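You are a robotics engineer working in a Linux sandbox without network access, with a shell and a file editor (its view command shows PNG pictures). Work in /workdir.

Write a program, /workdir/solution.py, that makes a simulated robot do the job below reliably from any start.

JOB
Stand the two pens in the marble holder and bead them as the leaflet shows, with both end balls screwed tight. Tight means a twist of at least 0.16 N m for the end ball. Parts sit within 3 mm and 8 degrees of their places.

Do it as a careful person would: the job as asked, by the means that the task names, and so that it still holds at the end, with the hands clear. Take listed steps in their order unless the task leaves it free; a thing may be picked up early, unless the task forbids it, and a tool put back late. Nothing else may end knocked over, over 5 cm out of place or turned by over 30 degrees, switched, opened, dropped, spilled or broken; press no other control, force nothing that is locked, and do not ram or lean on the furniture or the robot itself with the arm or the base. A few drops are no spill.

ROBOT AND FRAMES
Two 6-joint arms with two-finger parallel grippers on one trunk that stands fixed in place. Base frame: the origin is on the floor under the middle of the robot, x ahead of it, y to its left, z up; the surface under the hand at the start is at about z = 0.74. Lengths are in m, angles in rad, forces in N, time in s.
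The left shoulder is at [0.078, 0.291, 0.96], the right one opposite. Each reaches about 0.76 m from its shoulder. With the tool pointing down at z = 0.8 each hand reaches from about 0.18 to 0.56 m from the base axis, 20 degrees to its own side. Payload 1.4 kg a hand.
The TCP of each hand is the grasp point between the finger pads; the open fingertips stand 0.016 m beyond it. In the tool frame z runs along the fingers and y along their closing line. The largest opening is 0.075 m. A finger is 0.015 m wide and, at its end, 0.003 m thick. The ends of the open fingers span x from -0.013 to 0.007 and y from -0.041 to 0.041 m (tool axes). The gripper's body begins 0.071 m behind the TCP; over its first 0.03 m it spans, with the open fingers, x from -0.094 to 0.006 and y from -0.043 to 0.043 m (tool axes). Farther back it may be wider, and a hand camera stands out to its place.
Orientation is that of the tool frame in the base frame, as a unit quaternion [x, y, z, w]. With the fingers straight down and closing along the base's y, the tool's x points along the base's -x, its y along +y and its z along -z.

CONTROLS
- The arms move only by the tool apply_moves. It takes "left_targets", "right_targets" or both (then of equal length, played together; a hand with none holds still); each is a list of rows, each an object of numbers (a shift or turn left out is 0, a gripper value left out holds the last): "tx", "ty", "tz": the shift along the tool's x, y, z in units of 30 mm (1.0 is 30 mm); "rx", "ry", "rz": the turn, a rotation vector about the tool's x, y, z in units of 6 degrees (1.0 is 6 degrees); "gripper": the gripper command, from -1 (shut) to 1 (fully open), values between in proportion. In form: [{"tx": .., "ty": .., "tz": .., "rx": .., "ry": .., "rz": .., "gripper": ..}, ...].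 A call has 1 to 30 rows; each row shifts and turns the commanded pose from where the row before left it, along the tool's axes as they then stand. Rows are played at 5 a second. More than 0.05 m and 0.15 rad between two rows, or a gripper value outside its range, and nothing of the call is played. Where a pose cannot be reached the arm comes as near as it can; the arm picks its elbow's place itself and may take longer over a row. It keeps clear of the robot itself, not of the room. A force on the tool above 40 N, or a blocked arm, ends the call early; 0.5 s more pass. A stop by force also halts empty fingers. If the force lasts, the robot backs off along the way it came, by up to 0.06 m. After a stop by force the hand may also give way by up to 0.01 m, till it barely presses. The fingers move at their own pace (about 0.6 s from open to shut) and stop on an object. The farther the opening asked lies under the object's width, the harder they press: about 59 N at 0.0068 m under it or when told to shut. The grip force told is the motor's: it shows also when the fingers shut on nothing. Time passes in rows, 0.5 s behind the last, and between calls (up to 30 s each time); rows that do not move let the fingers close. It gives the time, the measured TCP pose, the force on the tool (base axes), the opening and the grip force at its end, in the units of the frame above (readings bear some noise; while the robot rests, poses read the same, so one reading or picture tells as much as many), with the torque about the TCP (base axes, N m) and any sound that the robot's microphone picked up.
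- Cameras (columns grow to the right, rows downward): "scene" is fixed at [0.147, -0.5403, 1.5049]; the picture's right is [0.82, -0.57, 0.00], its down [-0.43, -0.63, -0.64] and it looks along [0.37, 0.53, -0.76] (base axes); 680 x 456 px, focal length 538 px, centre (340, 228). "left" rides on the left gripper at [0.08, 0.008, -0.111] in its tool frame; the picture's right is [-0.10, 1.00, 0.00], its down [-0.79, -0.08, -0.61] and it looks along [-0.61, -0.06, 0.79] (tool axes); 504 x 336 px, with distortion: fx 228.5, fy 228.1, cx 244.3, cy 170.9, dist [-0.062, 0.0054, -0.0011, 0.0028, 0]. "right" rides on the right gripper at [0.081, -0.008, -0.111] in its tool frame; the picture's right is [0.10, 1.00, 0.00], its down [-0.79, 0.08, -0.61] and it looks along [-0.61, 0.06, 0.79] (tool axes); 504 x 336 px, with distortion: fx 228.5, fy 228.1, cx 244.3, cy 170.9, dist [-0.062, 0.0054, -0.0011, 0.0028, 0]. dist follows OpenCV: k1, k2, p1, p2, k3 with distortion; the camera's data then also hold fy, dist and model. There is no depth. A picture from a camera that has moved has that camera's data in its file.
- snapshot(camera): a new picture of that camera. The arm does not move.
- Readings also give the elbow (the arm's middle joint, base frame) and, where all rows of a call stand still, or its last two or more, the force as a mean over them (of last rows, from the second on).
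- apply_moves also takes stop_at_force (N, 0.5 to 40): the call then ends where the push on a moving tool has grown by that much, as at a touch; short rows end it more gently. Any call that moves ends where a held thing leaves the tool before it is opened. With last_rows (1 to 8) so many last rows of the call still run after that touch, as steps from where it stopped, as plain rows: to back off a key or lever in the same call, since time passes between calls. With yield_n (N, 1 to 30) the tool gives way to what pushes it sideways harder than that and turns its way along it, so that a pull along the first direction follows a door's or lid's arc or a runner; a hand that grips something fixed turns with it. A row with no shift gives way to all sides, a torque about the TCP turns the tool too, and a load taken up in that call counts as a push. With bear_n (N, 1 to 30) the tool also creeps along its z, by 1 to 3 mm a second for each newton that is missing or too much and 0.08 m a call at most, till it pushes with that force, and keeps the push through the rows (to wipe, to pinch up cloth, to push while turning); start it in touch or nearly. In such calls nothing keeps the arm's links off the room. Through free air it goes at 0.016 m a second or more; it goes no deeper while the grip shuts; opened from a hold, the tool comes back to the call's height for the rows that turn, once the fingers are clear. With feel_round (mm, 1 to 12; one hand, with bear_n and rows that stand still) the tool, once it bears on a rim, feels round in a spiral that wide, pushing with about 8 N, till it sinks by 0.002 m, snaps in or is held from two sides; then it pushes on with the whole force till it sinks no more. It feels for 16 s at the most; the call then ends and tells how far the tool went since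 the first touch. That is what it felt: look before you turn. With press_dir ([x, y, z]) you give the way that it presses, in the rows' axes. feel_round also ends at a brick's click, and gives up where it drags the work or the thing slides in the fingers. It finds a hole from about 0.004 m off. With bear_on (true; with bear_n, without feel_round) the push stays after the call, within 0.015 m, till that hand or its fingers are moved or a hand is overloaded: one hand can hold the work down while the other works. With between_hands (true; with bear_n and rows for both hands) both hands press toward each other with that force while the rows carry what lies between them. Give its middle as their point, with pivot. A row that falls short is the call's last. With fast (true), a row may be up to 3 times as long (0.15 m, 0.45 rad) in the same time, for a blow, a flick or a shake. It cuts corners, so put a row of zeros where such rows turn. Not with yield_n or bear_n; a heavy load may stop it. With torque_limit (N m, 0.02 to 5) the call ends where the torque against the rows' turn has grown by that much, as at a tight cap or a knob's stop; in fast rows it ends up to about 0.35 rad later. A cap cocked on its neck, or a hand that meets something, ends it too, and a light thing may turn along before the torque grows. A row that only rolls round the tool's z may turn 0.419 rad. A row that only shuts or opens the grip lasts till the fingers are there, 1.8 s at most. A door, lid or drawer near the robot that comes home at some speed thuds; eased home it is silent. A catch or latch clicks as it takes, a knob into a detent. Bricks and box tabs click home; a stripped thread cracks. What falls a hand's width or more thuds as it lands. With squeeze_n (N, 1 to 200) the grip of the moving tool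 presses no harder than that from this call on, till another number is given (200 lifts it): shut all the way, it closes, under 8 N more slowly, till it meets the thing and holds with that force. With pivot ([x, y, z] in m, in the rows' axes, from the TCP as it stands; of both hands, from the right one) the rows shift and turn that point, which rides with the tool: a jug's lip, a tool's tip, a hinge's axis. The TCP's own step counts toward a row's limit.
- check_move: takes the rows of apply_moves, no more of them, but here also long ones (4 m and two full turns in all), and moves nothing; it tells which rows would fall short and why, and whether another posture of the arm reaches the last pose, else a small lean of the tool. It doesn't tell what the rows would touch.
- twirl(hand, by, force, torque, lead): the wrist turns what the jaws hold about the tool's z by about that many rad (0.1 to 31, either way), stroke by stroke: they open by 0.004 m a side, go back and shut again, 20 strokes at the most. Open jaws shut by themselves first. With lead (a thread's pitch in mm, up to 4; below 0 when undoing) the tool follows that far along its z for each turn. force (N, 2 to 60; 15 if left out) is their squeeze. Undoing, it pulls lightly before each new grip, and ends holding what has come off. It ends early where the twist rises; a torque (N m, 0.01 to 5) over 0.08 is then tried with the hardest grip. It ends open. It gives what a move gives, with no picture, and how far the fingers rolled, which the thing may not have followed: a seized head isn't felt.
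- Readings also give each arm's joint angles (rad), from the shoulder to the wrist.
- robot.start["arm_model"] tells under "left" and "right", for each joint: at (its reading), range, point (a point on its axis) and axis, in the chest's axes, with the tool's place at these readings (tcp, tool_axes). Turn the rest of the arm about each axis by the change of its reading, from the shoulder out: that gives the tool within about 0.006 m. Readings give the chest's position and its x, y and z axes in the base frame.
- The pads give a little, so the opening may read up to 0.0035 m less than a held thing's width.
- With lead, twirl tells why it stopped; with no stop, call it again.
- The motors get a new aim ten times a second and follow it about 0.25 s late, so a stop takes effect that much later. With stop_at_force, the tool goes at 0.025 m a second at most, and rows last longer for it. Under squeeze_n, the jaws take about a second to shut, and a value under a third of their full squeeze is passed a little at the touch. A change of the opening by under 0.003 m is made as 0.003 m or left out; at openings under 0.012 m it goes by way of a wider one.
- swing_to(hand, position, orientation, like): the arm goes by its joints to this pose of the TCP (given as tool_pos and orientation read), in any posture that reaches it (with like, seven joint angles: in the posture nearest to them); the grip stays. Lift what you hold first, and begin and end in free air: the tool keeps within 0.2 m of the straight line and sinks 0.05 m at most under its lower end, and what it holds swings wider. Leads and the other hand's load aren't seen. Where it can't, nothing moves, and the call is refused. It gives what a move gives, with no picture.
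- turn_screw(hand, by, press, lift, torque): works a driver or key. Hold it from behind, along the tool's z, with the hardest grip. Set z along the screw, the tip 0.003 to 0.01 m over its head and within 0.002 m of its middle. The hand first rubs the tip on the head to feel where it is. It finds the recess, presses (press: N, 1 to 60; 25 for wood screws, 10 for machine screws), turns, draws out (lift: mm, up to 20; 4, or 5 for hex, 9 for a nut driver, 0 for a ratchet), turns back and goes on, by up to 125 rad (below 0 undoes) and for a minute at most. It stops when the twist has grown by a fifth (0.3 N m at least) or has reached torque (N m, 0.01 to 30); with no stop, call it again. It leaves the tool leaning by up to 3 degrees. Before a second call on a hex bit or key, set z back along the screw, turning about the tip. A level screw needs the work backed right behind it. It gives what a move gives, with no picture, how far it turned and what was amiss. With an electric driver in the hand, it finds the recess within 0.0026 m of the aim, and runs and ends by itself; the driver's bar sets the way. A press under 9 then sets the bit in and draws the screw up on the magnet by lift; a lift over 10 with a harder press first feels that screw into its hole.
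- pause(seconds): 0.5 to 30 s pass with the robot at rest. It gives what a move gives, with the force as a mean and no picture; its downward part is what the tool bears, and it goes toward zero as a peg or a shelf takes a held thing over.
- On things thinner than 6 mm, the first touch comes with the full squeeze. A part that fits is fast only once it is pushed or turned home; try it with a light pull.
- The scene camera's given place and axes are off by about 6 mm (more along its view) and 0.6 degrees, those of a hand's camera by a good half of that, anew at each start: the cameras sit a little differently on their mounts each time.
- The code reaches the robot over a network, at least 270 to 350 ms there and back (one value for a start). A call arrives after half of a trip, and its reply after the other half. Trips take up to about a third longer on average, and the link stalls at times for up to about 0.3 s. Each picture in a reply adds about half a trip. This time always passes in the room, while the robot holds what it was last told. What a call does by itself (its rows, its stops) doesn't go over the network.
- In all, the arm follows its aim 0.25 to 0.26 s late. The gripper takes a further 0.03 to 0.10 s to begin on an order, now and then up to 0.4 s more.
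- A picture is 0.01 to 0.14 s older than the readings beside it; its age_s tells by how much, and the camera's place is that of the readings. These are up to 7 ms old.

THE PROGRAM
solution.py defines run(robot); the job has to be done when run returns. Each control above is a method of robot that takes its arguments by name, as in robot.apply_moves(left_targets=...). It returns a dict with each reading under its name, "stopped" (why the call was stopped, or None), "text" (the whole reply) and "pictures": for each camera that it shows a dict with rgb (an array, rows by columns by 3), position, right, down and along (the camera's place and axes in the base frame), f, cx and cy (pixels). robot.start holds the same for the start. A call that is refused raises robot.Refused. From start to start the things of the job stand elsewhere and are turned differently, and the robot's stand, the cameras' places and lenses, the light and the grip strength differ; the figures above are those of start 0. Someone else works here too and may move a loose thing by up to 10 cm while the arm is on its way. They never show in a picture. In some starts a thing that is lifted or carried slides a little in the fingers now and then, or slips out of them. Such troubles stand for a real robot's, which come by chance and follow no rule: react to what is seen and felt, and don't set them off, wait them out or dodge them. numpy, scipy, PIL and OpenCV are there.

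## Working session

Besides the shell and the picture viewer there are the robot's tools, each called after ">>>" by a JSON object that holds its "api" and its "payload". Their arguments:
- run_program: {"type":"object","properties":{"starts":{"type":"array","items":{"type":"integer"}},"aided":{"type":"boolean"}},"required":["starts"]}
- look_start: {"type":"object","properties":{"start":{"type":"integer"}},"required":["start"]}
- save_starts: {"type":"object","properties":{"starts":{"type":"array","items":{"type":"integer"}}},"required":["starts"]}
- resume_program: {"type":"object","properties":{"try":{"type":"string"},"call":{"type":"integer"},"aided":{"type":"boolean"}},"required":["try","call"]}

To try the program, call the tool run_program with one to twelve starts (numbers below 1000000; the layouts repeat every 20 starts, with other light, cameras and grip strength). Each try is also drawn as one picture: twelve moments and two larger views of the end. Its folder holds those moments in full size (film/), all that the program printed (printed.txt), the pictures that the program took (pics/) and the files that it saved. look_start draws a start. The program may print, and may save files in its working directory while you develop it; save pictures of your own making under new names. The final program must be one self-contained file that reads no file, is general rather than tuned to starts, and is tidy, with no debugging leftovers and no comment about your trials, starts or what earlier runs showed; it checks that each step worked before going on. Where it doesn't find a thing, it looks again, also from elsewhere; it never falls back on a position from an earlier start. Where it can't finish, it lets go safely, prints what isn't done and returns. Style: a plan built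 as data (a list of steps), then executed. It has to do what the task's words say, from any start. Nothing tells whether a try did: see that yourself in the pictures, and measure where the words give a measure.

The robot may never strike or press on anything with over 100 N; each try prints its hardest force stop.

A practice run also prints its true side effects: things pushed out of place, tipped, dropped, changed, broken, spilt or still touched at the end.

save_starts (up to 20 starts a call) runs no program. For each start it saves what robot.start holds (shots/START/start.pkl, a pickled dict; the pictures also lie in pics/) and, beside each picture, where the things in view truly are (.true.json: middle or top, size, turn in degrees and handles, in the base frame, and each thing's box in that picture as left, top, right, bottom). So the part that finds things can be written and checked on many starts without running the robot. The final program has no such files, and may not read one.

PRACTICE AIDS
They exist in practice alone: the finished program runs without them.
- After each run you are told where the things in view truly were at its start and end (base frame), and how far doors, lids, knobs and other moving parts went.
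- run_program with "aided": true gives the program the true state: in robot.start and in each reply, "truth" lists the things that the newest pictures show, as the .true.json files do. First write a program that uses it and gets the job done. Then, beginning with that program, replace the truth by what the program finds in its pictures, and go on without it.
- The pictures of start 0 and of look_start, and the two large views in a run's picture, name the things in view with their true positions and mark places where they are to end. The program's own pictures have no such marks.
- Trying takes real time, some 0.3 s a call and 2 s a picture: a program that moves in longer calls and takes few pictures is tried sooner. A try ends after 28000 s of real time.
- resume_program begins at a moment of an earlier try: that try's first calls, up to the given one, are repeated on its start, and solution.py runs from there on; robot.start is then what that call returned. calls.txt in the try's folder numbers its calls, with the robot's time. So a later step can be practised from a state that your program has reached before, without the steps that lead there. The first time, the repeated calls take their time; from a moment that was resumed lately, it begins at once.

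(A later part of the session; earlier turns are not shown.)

```bash
cd /workdir; ls; ls tmp | head -80; cmp solution.py tmp/solution_059.py && echo same059; wc -l src/*; cat dev/go.sh; cat dev/ck.py
```

```text
dev
pics
runs
shots
solution.py
src
start0
tmp
E.npy
F.npy
Fid.pk
G.pk
H.pk
I.pk
J.pk
R.npy
a.png
a.txt
b.png
b.txt
ball_053_0519.pk
ball_141_0613.pk
ball_141_0641.pk
ball_141_0672.pk
ball_141_0703.pk
ball_201_0519.pk
ball_201_0552.pk
ball_201_0585.pk
ball_201_0609.pk
ball_201_0850.pk
ball_201_0886.pk
ball_201_0921.pk
ball_201_0950.pk
ball_201_0986.pk
ball_201_1015.pk
ball_201_1044.pk
ball_201_1073.pk
ball_201_1106.pk
ball_201_1136.pk
ball_201_1165.pk
ball_201_1202.pk
ball_201_1226.pk
ball_218_0833.pk
ball_218_0864.pk
ball_218_0891.pk
ball_218_0923.pk
ball_218_0948.pk
boot_029_start40.pk
boot_029_start41.pk
boot_029_start42.pk
boot_029_start43.pk
boot_029_start44.pk
boot_029_start45.pk
boot_029_start46.pk
boot_029_start47.pk
boot_029_start48.pk
boot_029_start49.pk
boot_030_start50.pk
boot_030_start51.pk
boot_030_start52.pk
boot_030_start53.pk
boot_030_start54.pk
boot_030_start55.pk
boot_030_start56.pk
boot_030_start57.pk
boot_030_start58.pk
boot_030_start59.pk
c.png
cand.pkl
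col_031_start60.pk
col_031_start61.pk
col_031_start62.pk
col_031_start65.pk
col_031_start71.pk
col_031_start77.pk
col_031_start78.pk
col_031_start79.pk
confirms.pk
flat40.png
flat41.png
flat42.png
flat43.png
flat44.png
flat45.png
flat46.png
flat47.png
flat48.png
flat49.png
same059
      0 src/__pycache__
    496 src/p1_core.py
    186 src/p2a_view.py
    128 src/p2b_maps.py
     97 src/p3_calib.py
    664 src/p4_scene.py
    472 src/p5_plan.py
    234 src/p6_look.py
    515 src/p7_hands.py
    224 src/p8_job.py
   3016 total
#!/bin/bash
# builds the program; go.sh [arguments for shim.run]
cd /workdir/dev; python3 -c "import build; build.module()" || exit 1
cat > /workdir/solution.py <<F
import sys; sys.path[:0]=['/workdir/dev']
import shim
def run(robot): shim.run(robot,$1)
F
from sv import *
import prog
from shim import fmt
prog.note=lambda *w:w[0] is None or print('  ',*map(fmt,w))
def checkpoint(run,step):
    run=os.path.basename(glob.glob('/workdir/runs/'+run+'*')[0])
    return pickle.load(open(f'/workdir/runs/{run}/step{step:02d}.pk','rb'))
from replay import Replay,End
def replaying(run,step):
    "the job at a checkpoint, with a robot that replays the log from there"
    run=os.path.basename(glob.glob('/workdir/runs/'+run+'*')[0]); job,n=checkpoint(run,step)
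    first=int(open(f'/workdir/runs/{run}/notes.txt').readline().split()[0]); r=Replay(run)
    for _ in range(n-first): next(r.it)
    r.n=n; job.motion.robot=r
    return job,r
def do(job,step):
    _,action,a,_=PLAN[step]
    try: action(job,*a)
    except End as e: print('END',e)
    except Trouble as e: print('TROUBLE',e)wc: src/__pycache__: Is a directory
```

```bash
cd /workdir; cat src/p1_core.py
```

```text
"""Stand two pens in the marble holder, bead them as the leaflet shows and screw on the end balls.

The arms' readings are several degrees off, so the program first surveys the table with both hand
cameras and fits the arms' errors and the places of the parts to those pictures. It then works
through PLAN. Every step looks again before it acts, checks its result and is repeated if need be.
"""
from contextlib import contextmanager, suppress
from dataclasses import dataclass, field, replace
from functools import cached_property, partial
from itertools import islice, product
from typing import Callable, NamedTuple

import cv2
import numpy as np
from scipy.optimize import linear_sum_assignment
from scipy.spatial.transform import Rotation

cv2.setNumThreads(1)


class Trouble(Exception):
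    """A step could not be done, or did not have the effect that it should have."""


class FallsShort(Trouble):
    """An arm did not get to a pose."""


class NoRoom(Trouble):
    """No pose was found in which a hand can do something."""


# ----------------------------------------------------------------------------------------------
# Geometry
# ----------------------------------------------------------------------------------------------

TABLE = 0.74
UP = np.array([0.0, 0.0, 1.0])


def dot(a, b):
    return np.einsum("...i,...i", a, b)


def norm(v):
    return np.sqrt(dot(v, v))


def unit(v):
    return v / np.maximum(norm(v), 1e-12)[..., None]


def largest(v):
    return np.maximum(np.maximum(v[..., 0], v[..., 1]), v[..., 2])


def level(angle):
    """The horizontal unit vector with this heading."""
    return np.stack([np.cos(angle), np.sin(angle), np.zeros_like(angle)], -1)


def heading_of(v):
    return np.arctan2(v[..., 1], v[..., 0])


def turn(vector):
    """Rotation matrices from rotation vectors."""
    vector = np.asarray(vector, float)
    return Rotation.from_rotvec(vector.reshape(-1, 3)).as_matrix().reshape(vector.shape + (3,))


def turn_vector(matrix):
    return Rotation.from_matrix(matrix).as_rotvec()


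def attitude(heading, pitch, roll=0.0):
    """Tool axes (columns), from radians. All zero is fingers down; pitch tips them ahead."""
    heading, pitch, roll = (np.asarray(a, float)[..., None]
                            for a in np.broadcast_arrays(heading, pitch, roll))
    ahead = level(heading[..., 0])
    left = np.cross(UP, ahead)
    side = np.cos(roll) * left + np.sin(roll) * UP
    down = np.sin(roll) * left - np.cos(roll) * UP
    z = np.cos(pitch) * down + np.sin(pitch) * ahead
    return np.stack([np.cross(side, z), side, z], -1)


def frame_along(z):
    """Some axes (columns) whose third one is z."""
    x = unit(np.cross(z, [1.0, 0.0, 0.0] if abs(z[2]) > 0.7 else UP))
    return np.stack([x, np.cross(z, x), z], -1)


def grid(*values):
    """All combinations of the given values, as one flat array for each argument."""
    return [a.ravel() for a in np.meshgrid(*values, indexing="ij")]


def degrees_from(first, last, step):
    return np.radians(np.arange(first, last + 1e-6, step))


@dataclass(eq=False)
class Box:
    """An obstacle: a box with rounded edges, which makes it a ball or a rod if it is thin."""
    middle: np.ndarray
    half: tuple
    axes: np.ndarray = field(default_factory=lambda: np.eye(3))
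    radius: float = 0.0

    def distance(self, points):
        beyond = np.abs((points - self.middle) @ self.axes) - self.half
        return norm(np.maximum(beyond, 0)) + np.minimum(largest(beyond), 0) - self.radius

    def corners(self):
        return self.middle + (np.stack(grid(*[[-1, 1]] * 3), -1) * self.half) @ self.axes.T

    def hides(self, eye, points):
        """Whether the box lies between the eye and the points."""
        start, way = (eye - self.middle) @ self.axes, (points - eye) @ self.axes + 1e-9
        half = np.copysign(np.add(self.half, self.radius), way)
        enter, leave = largest((-half - start) / way), -largest((start - half) / way)
        return (enter < leave) & (enter < 1) & (leave > 0)


# ----------------------------------------------------------------------------------------------
# Arms
# ----------------------------------------------------------------------------------------------

SHOULDER_OUT, UPPER_ARM, FOREARM, FOREARM_BEND, WRIST = 0.02, 0.26407, 0.25226, 0.24004, 0.074
TCP_FROM_WRIST = np.array([0.04403, 0.0, 0.16636])
JOINTS = [0, 1, 3, 4, 5, 6]
MID_POSTURE = np.array([0.5, 0.2, 1.8, 0.9, 1.57, 0.0])
FULLY_OPEN = 0.075
ROBOT_STAND = Box(np.array([-0.1, 0.0, 0.81]), (0.258, 0.6, 0.048))

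# The hand as balls in the tool frame: x, z and radius for a finger; x, y, z and radius for the rest.
FINGER_BALLS = np.array([
    [0.003, 0.014, 0.002], [-0.005, 0.014, 0.002],
    [0.002, 0.005, 0.003], [-0.005, 0.005, 0.003], [-0.012, 0.005, 0.003],
    [0.001, -0.006, 0.004], [-0.010, -0.006, 0.004], [-0.020, -0.006, 0.004],
    [0.000, -0.018, 0.005], [-0.015, -0.018, 0.005], [-0.029, -0.018, 0.005],
    [-0.003, -0.034, 0.009], [-0.022, -0.034, 0.008], [-0.042, -0.036, 0.007],
    [-0.008, -0.056, 0.014], [-0.035, -0.056, 0.013], [-0.060, -0.052, 0.011],
    [-0.084, -0.056, 0.010]])
PALM_BALLS = np.array(
    [[x, y, -0.086, 0.019] for x in (-0.011, -0.044, -0.077) for y in (-0.026, 0.0, 0.026)]
    + [[-0.044, 0, -0.125, 0.036], [-0.044, 0, -0.166, 0.042],
       [0.01, 0, -0.122, 0.011], [0.032, 0, -0.122, 0.011], [0.054, 0, -0.122, 0.011],
       [0.083, 0, -0.122, 0.018]])
MOTOR_OUT, MOTOR_RADIUS, LINK_RADIUS = 0.068, 0.042, 0.047

# What the readings leave out, as slices of an arm's error vector, and how large each part may be.
# The joints' errors are their six offsets, then their sags under load, then their gains.
JOINT_ERRORS = slice(0, 18)
BASE_TURN, BASE_SHIFT, LENS_TURN, LENS_SHIFT = (slice(i, i + 3) for i in (18, 21, 24, 27))
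ERROR_SPREAD = np.r_[[0.02] * 3, [0.05] * 3, [0.003] * 3, [0.015] * 3, [0.012] * 6,
                     [0.015] * 3, [0.008] * 3, [0.005] * 3, [0.0005] * 3]


class Arm:
    """One arm: its kinematics, the errors of its readings and its present state.

    Joint vectors are always as read. Poses are true ones unless their name says 'read'.
    """

    def __init__(self, name, start):
        self.name = name
        self.side = 1 if name == "right" else -1
        self.base = np.array([0.06, -0.3 * self.side, 0.96])
        self.low, self.high = np.array(start["arm_model"][name]["range"])[JOINTS].T
        self.error = np.zeros(len(ERROR_SPREAD))
        self.expected_error = np.zeros(len(ERROR_SPREAD))
        self.table_tone = np.zeros(3, np.float32)
        self.load = np.zeros((0, 4))
        self.mounts = []
        self.off_centre = [0.0]
        self.read(start)
        self.aim = self.q.copy()
        self.note_mount(start["pictures"][name])

    def read(self, reply):
        """Take over the readings of a reply."""
        axes = self.chain(np.array(reply[f"{self.name}_joint angles"])[JOINTS])[1]
        self.q = self.solve(np.array(reply[f"{self.name}_tool_pos"]), axes)[0]
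        self.width = reply[f"{self.name}_gripper_width"]
        self.squeeze = reply[f"{self.name}_grasp_force"]
        note(setattr(self, "force", np.array(reply[f"{self.name}_wrist_force"])), setattr(self, "torque", np.array(reply[f"{self.name}_wrist_torque"])))

    def note_mount(self, picture):
        """Average where the pictures' data put the camera in the tool frame."""
        point, axes = self.chain(self.q)[:2]
        lens = np.stack([picture[key] for key in ("right", "down", "along")], -1)
        self.mounts.append(np.r_[axes.T @ (picture["position"] - point), turn_vector(axes.T @ lens)])
        mean = np.mean(self.mounts, 0)
        self.mount_read = mean[:3], turn(mean[3:])

    def chain(self, q):
        """Forward kinematics: the TCP, the tool's axes, and each joint's point and axis."""
        q = np.asarray(q, float)
        out = level(self.side * q[..., 0])
        across = np.cross(UP, out)

        def link(angle):
            return np.sin(angle)[..., None] * out + np.cos(angle)[..., None] * UP

        tilt = q[..., 1:4].sum(-1)
        shoulder = self.base + SHOULDER_OUT * out
        elbow = shoulder + UPPER_ARM * link(q[..., 1])
        knuckle = elbow + FOREARM * link(q[..., 1] + q[..., 2] - FOREARM_BEND)
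        wrist = knuckle + WRIST * link(tilt)
        swing, spin = self.side * (np.pi / 2 - q[..., 4:5]), self.side * q[..., 5:6]
        hinge = link(tilt + np.pi / 2)
        z = np.cos(swing) * link(tilt) + np.sin(swing) * across
        x = np.cos(spin) * hinge + np.sin(spin) * np.cross(z, hinge)
        axes = np.stack([x, np.cross(z, x), z], -1)
        points = np.stack([self.base + 0 * out, shoulder, elbow, knuckle, wrist, wrist], -2)
        pivots = np.stack([self.side * UP + 0 * out, across, across, across,
                           self.side * hinge, self.side * z], -2)
        return wrist + axes @ TCP_FROM_WRIST, axes, points, pivots

    def solve(self, point, axes):
        """Inverse kinematics: the joints, and how far (rad) they stay from their limits."""
        wrist = point - axes @ TCP_FROM_WRIST - self.base
        bearing = heading_of(wrist)
        out = level(bearing)
        x, y, z = np.moveaxis(np.broadcast_to(axes, wrist.shape + (3,)), -1, 0)
        tilt = np.arctan2(dot(z, out), z[..., 2]) % (2 * np.pi)
        far = norm(wrist[..., :2]) - SHOULDER_OUT - WRIST * np.sin(tilt)
        high = wrist[..., 2] - WRIST * np.cos(tilt)
        cosine = (far**2 + high**2 - UPPER_ARM**2 - FOREARM**2) / (2 * UPPER_ARM * FOREARM)
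        bend = np.arccos(np.clip(cosine, -1, 1))
        lift = np.arctan2(far, high) - np.arctan2(FOREARM * np.sin(bend),
                                                  UPPER_ARM + FOREARM * np.cos(bend))
        hinge = np.cos(tilt)[..., None] * out - np.sin(tilt)[..., None] * UP
        swing = np.arcsin(np.clip(dot(z, np.cross(UP, out)), -1, 1))
        q = np.stack([self.side * bearing, lift, bend + FOREARM_BEND,
                      tilt - lift - bend - FOREARM_BEND, np.pi / 2 - self.side * swing,
                      self.side * np.arctan2(-dot(y, hinge), dot(x, hinge))], -1)
        slack = np.minimum(np.minimum(q - self.low, self.high - q).min(-1), bend - 0.25)
        return q, np.minimum(slack, 1.3 - np.abs(swing))

    def error_terms(self, q):
        """What the offset, the sag and the gain of each joint are multiplied by."""
        tcp, _, points, pivots = self.chain(q)
        shoulder, elbow, knuckle, wrist = (points[..., i, :] for i in (1, 2, 3, 4))
        masses = [((shoulder + elbow) / 2, 1.4, 2), ((elbow + knuckle) / 2, 1.0, 3),
                  ((knuckle + wrist) / 2, 0.45, 4), (wrist, 0.4, 5), (0.6 * wrist + 0.4 * tcp, 0.7, 6)]
        weight = sum(-9.81 * mass * (np.arange(6) < carried_by)
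                     * np.cross(pivots, middle[..., None, :] - points)[..., 2]
                     for middle, mass, carried_by in masses)
        return np.stack([np.ones_like(weight), weight, q - MID_POSTURE], -2)

    def joint_error(self, q):
        return (self.error_terms(q) * self.error[JOINT_ERRORS].reshape(3, 6)).sum(-2)

    def true_chain(self, q):
        """Like chain, but where the arm truly is at these readings."""
        tcp, axes, points, pivots = self.chain(q + self.joint_error(q))
        skew, base = turn(self.error[BASE_TURN]), self.base + self.error[BASE_SHIFT]
        return ((tcp - self.base) @ skew.T + base, skew @ axes,
                (points - self.base) @ skew.T + base, pivots @ skew.T)

    def pose(self, q=None):
        return self.true_chain(self.q if q is None else q)[:2]

    def joints_for(self, point, axes):
        """The readings that put the tool at a true pose, and their distance from the limits."""
        skew = turn(self.error[BASE_TURN])
        true, slack = self.solve((point - self.base - self.error[BASE_SHIFT]) @ skew + self.base,
                                 skew.T @ axes)
        q = true - self.joint_error(true - self.joint_error(true))
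        room = np.minimum(np.minimum(q - self.low, self.high - q).min(-1),
                          q[..., 2] - FOREARM_BEND - 0.25)
        return q, np.minimum(room, slack + 0.1)

    def mount(self):
        """The camera's true place and axes in the tool frame."""
        point, axes = self.mount_read
        skew = turn(self.error[LENS_TURN])
        return skew @ point + self.error[LENS_SHIFT], skew @ axes

    def camera(self, q):
        tcp, axes = self.pose(q)
        point, lens = self.mount()
        return tcp + axes @ point, axes @ lens

    def sight(self, q, rays, points):
        """By how much (rad) the rays of pictures taken at q miss these points, and how that
        changes with the points and with the arm's errors."""
        tcp, axes, joints, pivots = self.true_chain(q)
        shift, lens = self.mount()
        reach = points - tcp - axes @ shift
        first = unit(np.cross(rays, [0.0, 1.0, 0.0]))
        across = np.stack([first, np.cross(rays, first)], -2) @ np.swapaxes(axes @ lens, -1, -2)
        by_point = across / norm(reach)[:, None, None]
        by_joint = np.cross(pivots, points[:, None] - joints)[:, None] * self.error_terms(q)[..., None]
        fixed, tool = np.broadcast_to(np.eye(3), axes.shape), np.swapaxes(axes, -1, -2)
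        moves = np.concatenate([by_joint.reshape(len(points), -1, 3),
                                np.cross(fixed, (points - self.base)[:, None]), fixed,
                                np.cross(tool, (points - tcp)[:, None]), tool], 1)
        return dot(by_point, reach[:, None]), by_point, -by_point @ np.swapaxes(moves, -1, -2)

    def hand_balls(self, width):
        """The hand and its load as rows of x, y, z (tool frame) and radius."""
        x, z, radius = FINGER_BALLS.T
        fingers = [np.stack([x, sign * (width / 2 + radius), z, radius], -1) for sign in (-1, 1)]
        return np.vstack(fingers + [PALM_BALLS, self.load])

    def balls(self, chain, width):
        """Middles and radii of balls that fill the hand, the wrist's motor and the forearm."""
        tcp, axes, points, pivots = chain
        hand = self.hand_balls(width)
        share = np.linspace(0, 1, 5)[:, None]
        forearm = points[..., 3:4, :] * (1 - share) + points[..., 2:3, :] * share
        motor = points[..., 4:5, :] - MOTOR_OUT * self.side * pivots[..., 4:5, :]
        middles = tcp[..., None, :] + hand[:, :3] @ np.swapaxes(axes, -1, -2)
        return np.concatenate([middles, motor, forearm], -2), np.r_[hand[:, 3], MOTOR_RADIUS, [LINK_RADIUS] * 5]

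    def self_clearance(self, q, width, other, other_q=None, other_width=None):
        """Room (m) to the stand, the arms' bases, the own upper arm and the other arm.

        The robot itself goes by the readings, so the hands' bodies also keep apart as read.
        """
        chain = self.chain(q)
        middles, radii = self.balls(chain, width)
        room = (ROBOT_STAND.distance(middles) - radii).min(-1) - 0.007
        hand, shoulder = middles[..., :-5, :], chain[2][..., 1:2, :]
        for start, way, radius in ((shoulder, chain[2][..., 2:3, :] - shoulder, 0.065),
                                   (self.base, -0.1 * UP, 0.065), (other.base, -0.1 * UP, 0.08)):
            share = np.clip(dot(hand - start, way) / dot(way, way), 0, 1)[..., None]
            room = np.minimum(room, (norm(hand - start - share * way) - radii[:-5]).min(-1) - radius)
        other_q = other.q if other_q is None else other_q
        for ours, chain, first in ((middles, other.chain(other_q), 2 * len(FINGER_BALLS)),
                                   (self.balls(self.true_chain(q), width)[0], other.true_chain(other_q), 0)):
            theirs, their_radii = (part[first:] for part in other.balls(chain, other_width or other.width))
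            ours = ours[..., first:, :]
            squares = dot(ours, ours)[..., None] + dot(theirs, theirs) - 2 * ours @ theirs.T
            gaps = np.sqrt(np.maximum(squares, 0)) - radii[first:, None] - their_radii
            margins = np.where(radii[first:, None] + their_radii > 0.025, 0.008, 0.002)
            room = np.minimum(room, (gaps - margins).min((-1, -2)))
        return room

    def clearance(self, q, width, obstacles):
        """Room (m) to the table and the obstacles, less a margin that grows away from the tips."""
        middles, radii = self.balls(self.true_chain(q), width)
        reach = norm(self.hand_balls(0)[:, :3] - [0, 0, 0.014])
        radii = radii + np.r_[np.minimum(0.04 * reach, 0.006), 0.006, [0.01] * 5]
        room = (middles[..., 2] - TABLE - radii).min(-1)
        flat, size = middles.reshape(-1, 3), np.tile(radii, room.size)
        gaps = np.full(len(flat), np.inf)
        for box in obstacles:
            extent = np.abs(box.axes) @ box.half + box.radius + 0.03
            near = np.flatnonzero(flat[:, 2] - size < box.middle[2] + extent[2])
            near = near[(np.abs(flat[near, :2] - box.middle[:2]) < extent[:2] + size[near, None]).all(-1)]
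            gaps[near] = np.minimum(gaps[near], box.distance(flat[near]) - size[near])
        return np.minimum(np.minimum(room, 0.03), gaps.reshape(middles.shape[:-1]).min(-1))


# ----------------------------------------------------------------------------------------------
# Motion
# ----------------------------------------------------------------------------------------------

ROW_KEYS = ("tx", "ty", "tz", "rx", "ry", "rz")
ROW_UNITS = np.r_[[0.03] * 3, [np.radians(6)] * 3]
FAST, STEADY, SLOW, CREEP = 1.0, 0.6, 0.25, 0.05


def way_up(point):
    """The way up from a place, per unit of height. Beside the robot's stand it leans away from that."""
    return UP + [np.clip(10 * (0.21 - point[0]), 0, 0.4), 0, 0]


class Motion:
    """Drives the arms along paths that are given in joint readings."""

    def __init__(self, robot):
        self.robot = robot
        self.arms = [Arm(name, robot.start) for name in ("left", "right")]

    def other(self, arm):
        return self.arms[arm is self.arms[0]]

    def call(self, control, **arguments):
        try:
            reply = getattr(self.robot, control)(**arguments)
        except self.robot.Refused as refusal:
            raise Trouble(f"the robot refused {control}: {refusal}") from None
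        for arm in self.arms if control not in ("snapshot", "check_move") else ():
            arm.read(reply)
        return reply

    @staticmethod
    def rows(arm, path, pace):
        """Rows that shift the arm's aim as the path runs, easing out at its end, and the last aim."""
        fine = np.vstack([np.linspace(a, b, int(np.abs(b - a).max() / 0.02) + 2)[:-1]
                          for a, b in zip(path, path[1:])] + [path[-1]])
        tcp, axes = arm.chain(fine)[:2]
        swing = norm(turn_vector(np.swapaxes(axes[:-1], 1, 2) @ axes[1:]))
        cost = np.max([norm(np.diff(tcp, axis=0)) / 0.036, swing / 0.115,
                       np.abs(np.diff(fine, axis=0)).max(1) / 0.15], 0) / pace
        spent = np.r_[0, np.cumsum(cost + 1e-9)]
        brake = 0.25 * (spent[-1] > 1)
        marks = np.r_[np.linspace(0, spent[-1] - brake, int(spent[-1] - brake) + 2), [spent[-1]] * bool(brake)]
        aims = np.stack([np.interp(marks, spent, joint) for joint in fine.T], -1) + arm.aim - path[0]
        tcp, axes = arm.chain(aims)[:2]
        back = np.swapaxes(axes[:-1], 1, 2)
        steps = np.c_[dot(back, np.diff(tcp, axis=0)[:, None]), turn_vector(back @ axes[1:])] / ROW_UNITS
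        return [dict(zip(ROW_KEYS, step)) for step in steps.tolist()], aims[-1]

    def can_follow(self, arm, path):
        """Ask the robot if it can follow a short path of joints."""
        rows = self.rows(arm, np.vstack([arm.q, path]), FAST)[0]
        return "fall short" not in self.call("check_move", **{f"{arm.name}_targets": rows[:30]})["text"]

    def follow(self, arm, path, pace=STEADY, start=None, **limits):
        """Move along a path of joints. Stop at a limit of force or torque, and tell if it did."""
        rows, arm.aim = self.rows(arm, np.vstack([arm.q if start is None else start, path]), pace)
        limits = {name: value for name, value in limits.items() if value}
        for first in range(0, len(rows), 30):
            reply = self.call("apply_moves", **{f"{arm.name}_targets": rows[first:first + 30]}, **limits)
            short = "out of reach" in reply["text"]
            if reply["stopped"] or short:
                note("stopped", reply["stopped"])
                arm.aim = arm.q.copy()
                if short:
                    raise FallsShort(f"the {arm.name} arm falls short")
                if not limits:
                    raise Trouble(f"the {arm.name} arm {reply['stopped']}")
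                return True
        return False

    def slide(self, arm, point, axes=None, pace=SLOW, touch=0):
        """Move the tool along a straight line. The touch allows for a stretched arm's greater friction."""
        begin, old = arm.pose()
        swing = np.zeros(3) if axes is None else turn_vector(axes @ old.T)
        count = int(max(norm(point - begin) / 0.01, norm(swing) / 0.08)) + 1
        share = np.arange(1, count + 1)[:, None] / count
        path, slack = arm.joints_for(begin + share * (point - begin), turn(share * swing) @ old)
        if slack.min() < -0.05:
            raise FallsShort(f"the {arm.name} arm cannot reach along the line")
        stretch = np.clip(0.7 / (path[-1, 2] - FOREARM_BEND), 1, 1.6)
        return self.follow(arm, path, pace, stop_at_force=float(touch * stretch))

    def settle(self, arm, point, tolerance=0.0005):
        """Nudge the tool till the readings put it at a point. Its height matters less."""
        for _ in range(6):
            tcp = arm.pose()[0]
            if norm((point - tcp) * [1, 1, 0.5]) < tolerance:
                break
            self.slide(arm, tcp + (0.7 if norm(point - tcp) < 0.003 else 1) * (point - tcp))

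    def grip(self, arm, width, squeeze=200):
        row = {"gripper": 2 * width / FULLY_OPEN - 1}
        self.call("apply_moves", **{f"{arm.name}_targets": [row]}, squeeze_n=squeeze)

    def room(self, arm, q, zones):
        """The room that an arm has to the robot itself and to each of some lists of obstacles."""
        return np.array([arm.self_clearance(q, arm.width, self.other(arm))]
                        + [arm.clearance(q, arm.width, zone) for zone in zones if zone])

    @staticmethod
    def retreats(arm, q):
        """Postures above and behind the given one, drawn in or out if the arm needs it."""
        point, axes = arm.pose(q)
        ways = np.array([[0.04, 0], [0.09, 0], [0.15, 0], [0, 0.07], [0.08, 0.1]]) @ [way_up(point), -axes[:, 2]]
        inward = np.array([0, 0.03, -0.03, 0.06, 0.1])[:, None] * unit((arm.base - point) * [1, 1, 0])
        options, slack = arm.joints_for(point + ways[:, None] + inward, axes)
        return [row[np.argmax(able)] for row, able in zip(options, slack > 0.05) if able.any()] or [q]

    def route(self, arm, goal, *zones):
        """A path of joints to the goal that keeps well clear of everything, or the next best, or None.

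        Where an end of the path lies close to a zone or within it, the room has to grow from there.
        """
        begin, end = self.room(arm, np.array([arm.q, goal]), zones).T[..., None]
        chance, tight = np.random.default_rng(0), []
        first, last = self.retreats(arm, arm.q), self.retreats(arm, goal)
        vias = [[]] + [[q] for q in first + last] + [[a, b] for a in first for b in last]
        vias.sort(key=lambda via: norm(np.diff([arm.q] + via + [goal], axis=0)).sum())
        vias += [[chance.choice(first), np.clip((arm.q + goal) / 2 + chance.normal([0, -0.3, 0, 0, 0, 0], 0.3),
                                                arm.low + 0.3, arm.high - 0.3), chance.choice(last)]
                 for _ in range(40)]
        for via in vias:
            stops = [arm.q] + via + [goal]
            path = np.vstack([np.linspace(a, b, int(np.abs(b - a).max() / 0.025) + 2)[1:]
                              for a, b in zip(stops, stops[1:])])
            gone = np.cumsum(norm(np.diff(arm.chain(np.vstack([arm.q, path]))[0], axis=0)))
            wanted = np.minimum(begin + 0.15 * gone, end + 0.15 * (gone[-1] - gone)) - 0.002
            room = self.room(arm, path, zones)
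            lack = (np.minimum(wanted, 0.013) - room).max()
            if lack <= 0:
                return path
            if (room > np.minimum(wanted - 0.002, 0.004)).all():
                tight.append((lack + 0.01 * gone[-1], path))
        return min(tight, key=lambda option: option[0], default=(0, None))[1]
```

```bash
cd /workdir; cat src/p2a_view.py src/p2b_maps.py src/p3_calib.py
```

```text
# ----------------------------------------------------------------------------------------------
# Pictures
# ----------------------------------------------------------------------------------------------

# In the tool frame, with y counted from the pad: a finger's corners, its outline in the hand's own
# picture, and the corners of its end.
FINGER_CORNERS = np.array([[0.006, 0.003, 0.016], [0.006, 0, 0.016], [-0.007, 0, 0.016],
                           [0.006, 0.027, -0.052], [0.006, 0.027, -0.08], [0.006, 0, -0.08],
                           [-0.03, 0, -0.02], [-0.09, 0, -0.06]])
PALM_CORNERS = np.array([[0.006, y, z] for y in (-0.05, 0.05) for z in (-0.06, -0.11)])
FINGER_OUTLINE = np.array([[5.2, 23.6, -49.0], [5.2, 8.4, -11.3], [5.2, 3.8, 15.0], [5.2, 2.6, 16.6],
                           [-4.5, 0, 14.5], [-15.2, 0, 0.7], [-36.2, 0, -31.3]]) / 1000
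FINGER_END = np.array([[6, 0, 14.3], [6, 2.3, 14.3], [-4, 0, 14.3], [-4, 3.8, 14.3],
                       [6, 0, -11], [6, 7, -11], [-22.5, 0, -11], [-22.5, 12, -11]]) / 1000

PIXEL = 1 / 228

# Log colours to redness, blueness and lightness. Lightness counts less, as shadows change it.
TO_TONE = np.array([[1, -1, 0], [0, -1, 1], [0.12, 0.16, 0.07]], np.float32)
BLACK_LEVEL, SHADE_PIVOT = np.float32(16), 850
SHADE_POWERS = np.geomspace(6, 0.6, 24)[:, None]**[0.94, 1.0, 1.06]


def climb(score, start, steps, rounds=5, first=2):
    """The best point of a vectorised score, and its value, searched on ever finer grids."""
    best, steps = np.array(start, float), np.array(steps, float)
    for reach in [first] + [2 if len(steps) < 4 else 1] * rounds:
        options = best + np.stack(grid(*[np.arange(-reach, reach + 1)] * len(steps)), -1) * steps
        values = np.concatenate([score(part) for part in np.array_split(options, len(options) // 300 + 1)])
        best, steps = options[np.argmax(values)], steps * (0.4 if len(steps) < 4 else 0.65)
    return best, values.max()


def circle(count):
    return level(np.arange(count) * 2 * np.pi / count)


def pick_pixels(image, pixels):
    """The image's values at these pixel positions; zero outside it."""
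    flat = np.zeros(((pixels.size // 2048 + 1) * 1024, 2), np.float32)
    flat[:pixels.size // 2] = pixels.reshape(-1, 2)
    values = cv2.remap(image, flat.reshape(-1, 1024, 2), None, cv2.INTER_LINEAR)
    values = values.reshape((-1,) + image.shape[2:])[:pixels.size // 2]
    return values.reshape(pixels.shape[:-1] + image.shape[2:])


class View:
    """A picture from a hand camera, with the readings at which it was taken."""

    def __init__(self, arm, other, picture):
        self.arm, self.q, self.width = arm, arm.q.copy(), arm.width
        middles, radii = other.balls(other.true_chain(other.q), other.width)
        load = np.arange(len(other.load)) + 2 * len(FINGER_BALLS) + len(PALM_BALLS)
        self.other_arm = np.delete(middles, load, 0), np.delete(radii, load)
        self.rgb = np.ascontiguousarray(picture["rgb"], np.uint8)
        self.focal = np.array([picture["f"], picture["fy"]], np.float32)
        self.middle = np.array([picture["cx"], picture["cy"]], np.float32)
        self.distortion = [float(k) for k in picture["dist"]]
        self.place()

    def place(self):
        self.eye, self.axes = self.arm.camera(self.q)

    def pixels(self, local):
        """Pixel positions of points given in the camera's own frame."""
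        x, y, z = np.moveaxis(local.astype(np.float32), -1, 0)
        behind = z < 0.3 * (np.abs(x) + np.abs(y))
        z = np.where(behind, np.float32(1), z)
        x, y = np.where(behind, np.float32(3), x / z), y / z
        k1, k2, p1, p2, k3 = self.distortion
        r2 = x * x + y * y
        scale = 1 + r2 * (k1 + r2 * (k2 + r2 * k3)) + 2 * (p1 * y + p2 * x)
        return np.stack([x * scale + p2 * r2, y * scale + p1 * r2], -1) * self.focal + self.middle

    def project(self, points):
        return self.pixels((points - self.eye) @ self.axes)

    def ray_to(self, points):
        return unit((points - self.eye) @ self.axes)

    @cached_property
    def open_area(self):
        """1 where the own hand leaves the picture free, else 0."""
        point, lens = self.arm.mount()
        area = np.ones(self.rgb.shape[:2], np.uint8)
        finger = FINGER_CORNERS + [0, self.width / 2, 0]
        for corners in (finger, finger * [1, -1, 1], PALM_CORNERS):
            outline = self.pixels((corners - point) @ lens).round().astype(np.int32)
            cv2.fillConvexPoly(area, cv2.convexHull(outline), 0)
        return cv2.erode(area, np.ones((3, 3), np.uint8), borderValue=0)

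    @cached_property
    def clear_area(self):
        """Like open_area, but also without the other arm."""
        area = self.open_area.copy()
        middles, radii = self.other_arm
        rims = middles[:, None] + 1.2 * radii[:, None, None] * (circle(8) @ self.axes.T)
        for rim in rims[(((rims - self.eye) @ self.axes)[..., 2] > 0.4 * norm(rims - self.eye)).all(-1)]:
            cv2.fillConvexPoly(area, cv2.convexHull(self.project(rim).round().astype(np.int32)), 0)
        return area

    def shows(self, points, screens=()):
        """Which points are in the picture and hidden neither by an arm nor by one of the boxes."""
        seen = np.array(pick_pixels(self.clear_area, self.project(points)) > 0)
        for box in screens:
            seen[seen.copy()] = ~box.hides(self.eye, points[seen])
        return seen

    def tones(self, blur):
        """The picture in tones, counted from that of the table."""
        return cv2.GaussianBlur(self.tone_of(self.rgb), (0, 0), blur)

    def tone_of(self, colours):
        return np.log(colours + BLACK_LEVEL) @ TO_TONE.T - self.arm.table_tone

    def shades(self, tone):
        """The tones that a thing of this tone takes on, from deep shade to glaring light."""
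        colour = np.maximum(np.exp(np.linalg.solve(TO_TONE, tone + self.arm.table_tone)) - BLACK_LEVEL, 1)
        return self.tone_of(SHADE_PIVOT * (colour / SHADE_PIVOT)**SHADE_POWERS)

    @cached_property
    def sharp(self):
        return self.tones(0.6)

    def forget(self):
        """Drop the picture itself; the readings stay for the calibration."""
        for name in ("rgb", "open_area", "clear_area", "sharp"):
            self.__dict__.pop(name, None)


def fit_mount(views):
    """How far the camera sits from its given place, told by the outline of the open fingers."""
    view = views[0]
    point, lens = view.arm.mount_read
    share = np.linspace(0.05, 0.95, 10)[:, None]
    edges, outward = [], []
    for side in (1, -1):
        corners = (FINGER_OUTLINE + [0, view.width / 2, 0]) * [1, side, 1] - point
        for a, b in zip(corners, corners[1:]):
            along = unit(view.pixels(b @ lens) - view.pixels(a @ lens))
            edges += list(a + share * (b - a))
            outward += [side * along[::-1] * [-1, 1]] * len(share)
    backdrop = np.percentile([v.rgb.mean(-1) for v in views], 70, axis=0).astype(np.float32)
    shift = np.zeros(3)
    for blur, step, reach in ((3.0, 0.002, 7), (1.0, 0.0005, 3)):
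        slope = np.dstack(np.gradient(cv2.GaussianBlur(backdrop, (0, 0), blur))[::-1])
        shift = climb(lambda shifts: dot(pick_pixels(slope, view.pixels((edges - shifts[:, None]) @ lens)),
                                         outward).mean(-1), shift, [step] * 3, 3, reach)[0]
    return shift


def edge_score(view, points, normals, gap=1.0, weights=1.0, paired=False):
    """How sharply the tone changes across an outline, given as points and normals in space.

    If its two halves are paired as the sides of something long, the weaker side counts for both.
    """
    rays = points - view.eye
    across = normals - rays * (dot(normals, rays) / dot(rays, rays))[..., None]
    across = unit(across) * (norm(rays) * PIXEL * gap)[..., None]
    inner, outer = (pick_pixels(view.sharp, view.project(points + way)) for way in (-across, across))
    step = norm(inner - outer)
    if paired:
        step = 0.2 * step + 0.8 * np.minimum(step, np.roll(step, step.shape[-1] // 2, -1))
    return (weights * step / (step + 0.2)).mean(-1)


def solid_outline(profile, axis, toward, count=32):
    """The outline of a small convex solid of revolution seen from a direction, about its middle."""
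    ways = circle(count) @ frame_along(toward).T
    along = (axis @ ways.T)[..., None]
    support = (along * profile[:, 0] + np.sqrt(np.maximum(1 - along**2, 0)) * profile[:, 1]).max(-1)
    reach = support[..., None, :] / np.maximum(ways @ ways.T, 1e-3)
    return reach.min(-1)[..., None] * ways, ways[reach.argmin(-1)]


def measure(view, middle, outline, search, weights=1.0):
    """Shift an outline across the line of sight to where it fits best. Gives that place and the fit."""
    points, normals = outline
    across = frame_along(unit(view.eye - middle))[:, :2].T
    step = 0.7 * PIXEL * norm(view.eye - middle)
    shift, fit = climb(lambda shifts: edge_score(
        view, middle + (shifts @ across)[:, None] + points, normals, weights=weights),
        [0, 0], [step, step], 2, int(search / step) + 1)
    return middle + shift @ across, fit


# ----------------------------------------------------------------------------------------------
# Maps of the table
# ----------------------------------------------------------------------------------------------

WORK_AREA = np.array([[0.10, -0.56], [0.80, 0.44]])
CELL = 0.002


def area_grid(height, area=WORK_AREA, spacing=CELL):
    """Points (rows along x, columns along y) that cover an area at one height."""
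    x, y = np.meshgrid(*(np.arange(low, high, spacing) for low, high in area.T), indexing="ij")
    return np.stack([x, y, np.full_like(x, height)], -1)


def table_tone(views):
    """The tone that the table has in one camera's pictures."""
    points = area_grid(TABLE, np.array([[0.22, -0.36], [0.48, 0.28]]), 0.01)
    return np.median(np.vstack([pick_pixels(view.tones(1.5), view.project(points))[view.shows(points)]
                                for view in views]), 0)


def tone_map(views, points, screens=()):
    """The median tone that the pictures show at the points; that of the table where none does."""
    layers = np.full((len(views),) + points.shape, np.nan, np.float32)
    for layer, view in zip(layers, views):
        seen = view.shows(points, screens) & (unit(view.eye - points)[..., 2] > 0.3)
        tones = pick_pixels(view.tones(0.8), view.project(points[seen]))
        wood = tones[norm(tones[:, :2]) < 0.07, 2]
        layer[seen] = tones - [0, 0, np.median(wood) if len(wood) > 500 else 0]
    middle = np.isfinite(layers).sum(0) // 2
    layers.sort(0)
    return np.nan_to_num(np.take_along_axis(layers, middle[None], 0)[0])


def likeness(tones, tone, spread):
    return np.exp(-0.5 * norm((tones - np.float32(tone)) / np.float32(spread))**2)


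def matches(evidence, points, template, yaws, count=1):
    """The best places, with yaw and score, for a template of weighted rectangles (x, y, half x, half y)."""
    reach = max(np.hypot(abs(x) + half_x, abs(y) + half_y) for _, x, y, half_x, half_y in template)
    steps = np.arange(-int(reach / CELL) - 1, int(reach / CELL) + 2) * CELL
    offsets = np.stack(np.meshgrid(steps, steps, [0], indexing="ij"), -1)[:, :, 0]
    scores, best_yaws = np.full(evidence.shape, -9, np.float32), np.zeros(evidence.shape)
    for yaw in yaws:
        local, kernel = (offsets @ turn(yaw * UP))[..., :2], 0
        for weight, *middle, half_x, half_y in template:
            cover = np.clip(([half_x, half_y] - np.abs(local - middle)) / CELL + 0.5, 0, 1).prod(-1)
            kernel = kernel + weight * cover / cover.sum()
        response = cv2.filter2D(np.float32(evidence), -1, np.float32(kernel), borderType=cv2.BORDER_CONSTANT)
        best_yaws[response > scores] = yaw
        scores = np.maximum(scores, response)
    found = scores == cv2.dilate(scores, np.ones((21, 21), np.uint8))
    order = np.argsort(-scores[found])[:count]
    return list(zip(points[found][order], best_yaws[found][order], scores[found][order]))


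def patches(mask, points, least):
    """The points of each connected patch of a mask that is larger than an area."""
    _, labels, sizes, _ = cv2.connectedComponentsWithStats(np.uint8(mask))
    return [np.float32(points[labels == label, :2])
            for label in 1 + np.flatnonzero(sizes[1:, cv2.CC_STAT_AREA] * CELL**2 > least)]


def smoothed(mask, operation, span):
    return cv2.morphologyEx(np.uint8(mask), operation, cv2.getStructuringElement(cv2.MORPH_ELLIPSE, (span, span)))


def frame_template(half_x, half_y, rim):
    """A template for a rectangle that differs from a rim round it."""
    return ([(1.0, 0, 0, half_x, half_y)]
            + [(-0.25, side * (half_x + rim), 0, rim, half_y) for side in (1, -1)]
            + [(-0.25, 0, side * (half_y + rim), half_x, rim) for side in (1, -1)])


def blob_map(view, points, screens=()):
    """For a grid of points: which are in sight, how much a ball of a bead's size there stands out
    from all round it, and its tone, with the lightness counted from that of its surroundings."""
    seen = (view.shows(points, screens) & (unit(view.eye - points)[..., 2] > 0.42)
            & (norm(view.eye - points) < 0.6))
    strength, tone = np.zeros(seen.shape, np.float32), np.zeros(points.shape, np.float32)
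    if not seen.any():
        return seen, strength, tone
    local = ((points[seen] - view.eye) @ view.axes).astype(np.float32)
    side = unit(np.cross(local, np.float32([0, 1, 0])))
    middle, tones = view.pixels(local), view.tones(0.9)
    right, below = (view.pixels(local + 0.001 * way) - middle for way in (side, unit(np.cross(local, side))))

    def ring(image, millimetres, count):
        return np.array([pick_pixels(image, middle + millimetres * (float(x) * right + float(y) * below))
                         for x, y, _ in circle(count)])

    inside, around = ring(tones, 5, 6), ring(tones, 13, 12)
    mean = inside.mean(0)
    strength[seen] = np.sort(norm(around - mean), 0)[:4].mean(0) - norm(inside - mean).mean(0)
    mean[:, 2] -= np.median(around[..., 2], 0)
    tone[seen] = mean
    seen[seen.copy()] = ring(view.clear_area, 10, 8).min(0) > 0
    return seen, strength * seen, tone


def peaks(image, least, span):
    """Where an image, smoothed, is above a level and the highest within a span of cells."""
    image = cv2.GaussianBlur(np.float32(image), (0, 0), 0.8)
    return (image == cv2.dilate(image, np.ones((span, span), np.uint8))) & (image > least)


def find_blobs(view):
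    """The rays, tones and strengths of the clear blobs in one picture."""
    points = area_grid(0.752)
    _, strength, tone = blob_map(view, points)
    found = peaks(strength, 0.11, 11)
    return view.ray_to(points[found]), tone[found], strength[found]


def shared_blobs(views, points, screens):
    """The places, tones and strengths of the blobs on which the pictures agree."""
    count, total, tones = 0, 0, 0
    for view in views:
        seen, strength, tone = blob_map(view, points, screens)
        weight = seen * np.minimum(1, 0.33 / norm(view.eye - points))**2
        count, total = count + weight, total + weight * strength
        tones = tones + (weight * (np.maximum(strength, 0) + 1e-4))[..., None] * np.dstack([tone, seen])
    strength = total / (count + 0.5)
    found = peaks(strength, 0.02, 11)
    return points[found], tones[found, :3] / (tones[found, 3:] + 1e-9), strength[found]


# ----------------------------------------------------------------------------------------------
# Calibration
# ----------------------------------------------------------------------------------------------


@dataclass(eq=False)
class Mark:
    """A point of the scene that pictures are tied to, with where it is expected and how surely."""
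    place: np.ndarray
    expected: np.ndarray
    spread: tuple
    sightings: list = field(default_factory=list)


class Calibration:
    """Fits the arms' errors and the places of the marks to everything that has been sighted."""

    def __init__(self, arms):
        self.arms = arms
        self.views = []
        self.marks = []
        self.size = 2 * len(ERROR_SPREAD)

    def sight(self, views, rays, points):
        """Arm.sight for rays from pictures of both arms."""
        miss, by_point = np.zeros((len(rays), 2)), np.zeros((len(rays), 2, 3))
        by_error = np.zeros((len(rays), 2, 2, len(ERROR_SPREAD)))
        for i, arm in enumerate(self.arms):
            own = np.array([view.arm is arm for view in views])
            if own.any():
                miss[own], by_point[own], by_error[own, :, i] = arm.sight(
                    np.array([view.q for view in views])[own], rays[own], points[own])
        return miss, by_point, by_error.reshape(len(rays), 2, -1)

    def correct(self, matrix, slope):
        """One Gauss-Newton step. The first unknowns are the errors; the steps of the others are returned."""
        spread = np.tile(ERROR_SPREAD, 2)
        matrix[:self.size, :self.size] += np.diag(spread**-2)
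        slope[:self.size] += np.concatenate([a.error - a.expected_error for a in self.arms]) / spread**2
        step = -np.linalg.solve(matrix, slope)
        for arm, part in zip(self.arms, np.split(step[:self.size], 2)):
            arm.error += part
        for view in self.views:
            view.place()
        return step[self.size:]

    def bootstrap(self, views):
        """Draw blobs of like tone from different pictures together, and make marks of them."""
        found = [(view, *blob) for view in views for blob in zip(*find_blobs(view))]
        owners, rays, tones, strengths = (np.array(column) for column in zip(*found))
        trust = np.minimum(strengths, 0.3)**2
        alike = (np.exp(-(norm((tones[:, None] - tones) * [1, 1, 0.5]) / 0.25)**2)
                 * np.sqrt(np.outer(trust, trust)) / 0.09 * (owners[:, None] != owners))
        for radius in np.geomspace(0.035, 0.003, 25):
            ways = np.array([view.axes @ ray for view, ray in zip(owners, rays)])
            eyes = np.array([view.eye for view in owners])
            ground = eyes + ways * ((0.752 - eyes[:, 2]) / ways[:, 2])[:, None]
            _, by_point, by_error = self.sight(owners, rays, ground)
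            moves = -np.linalg.solve(by_point[..., :2], by_error)
            pull = alike * np.exp(-0.5 * (norm(ground[:, None] - ground) / radius)**2)
            shared = pull / np.sqrt(np.outer(pull.sum(1) + 1, pull.sum(1) + 1))
            web = (np.diag(shared.sum(1)) - shared) / radius**2
            self.correct(sum(moves[:, k].T @ web @ moves[:, k] for k in (0, 1)),
                         sum(moves[:, k].T @ web @ ground[:, k] for k in (0, 1)))
        free = np.ones(len(ground), bool)
        for seed in np.argsort(-pull.sum(1)):
            group = np.flatnonzero(free & (alike[seed] > 0.03) & (norm(ground - ground[seed]) < 0.007))
            if free[seed] and len(group) >= 3:
                group = np.r_[seed, group]
                free[norm(ground - ground[seed]) < 0.012] = False
                place = ground[group].mean(0)
                self.marks.append(Mark(place, place, (0.03, 0.03, 0.008),
                                       [(owners[i], rays[i], 1.0) for i in group[1:]]))
        return self.adjust(6)

    def adjust(self, rounds=2):
        """Bundle adjustment, robust to wrong sightings. Returns the median miss in pixels."""
        index, views, rays, spread = (np.array(column) for column in zip(*(
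            (i, *sighting) for i, mark in enumerate(self.marks) for sighting in mark.sightings)))
        expected = np.array([mark.expected for mark in self.marks])
        firmness = np.ravel([mark.spread for mark in self.marks])**-2
        for _ in range(rounds):
            places = np.array([mark.place for mark in self.marks])
            miss, by_point, by_error = self.sight(views, rays, places[index])
            by_marks = np.zeros((len(rays), 2, len(places), 3))
            by_marks[np.arange(len(rays)), :, index] = by_point
            weight = 1 / np.hypot(spread * PIXEL, norm(miss) / 1.5)
            rows = np.dstack([by_error, by_marks.reshape(len(rays), 2, -1)]) * weight[:, None, None]
            rows = rows.reshape(2 * len(rays), -1)
            matrix, slope = rows.T @ rows, rows.T @ (miss * weight[:, None]).ravel()
            matrix[self.size:, self.size:] += np.diag(firmness)
            slope[self.size:] += (places - expected).ravel() * firmness
            for mark, step in zip(self.marks, self.correct(matrix, slope).reshape(-1, 3)):
                mark.place = mark.place + step
        return np.median(norm(miss)) / PIXEL
```

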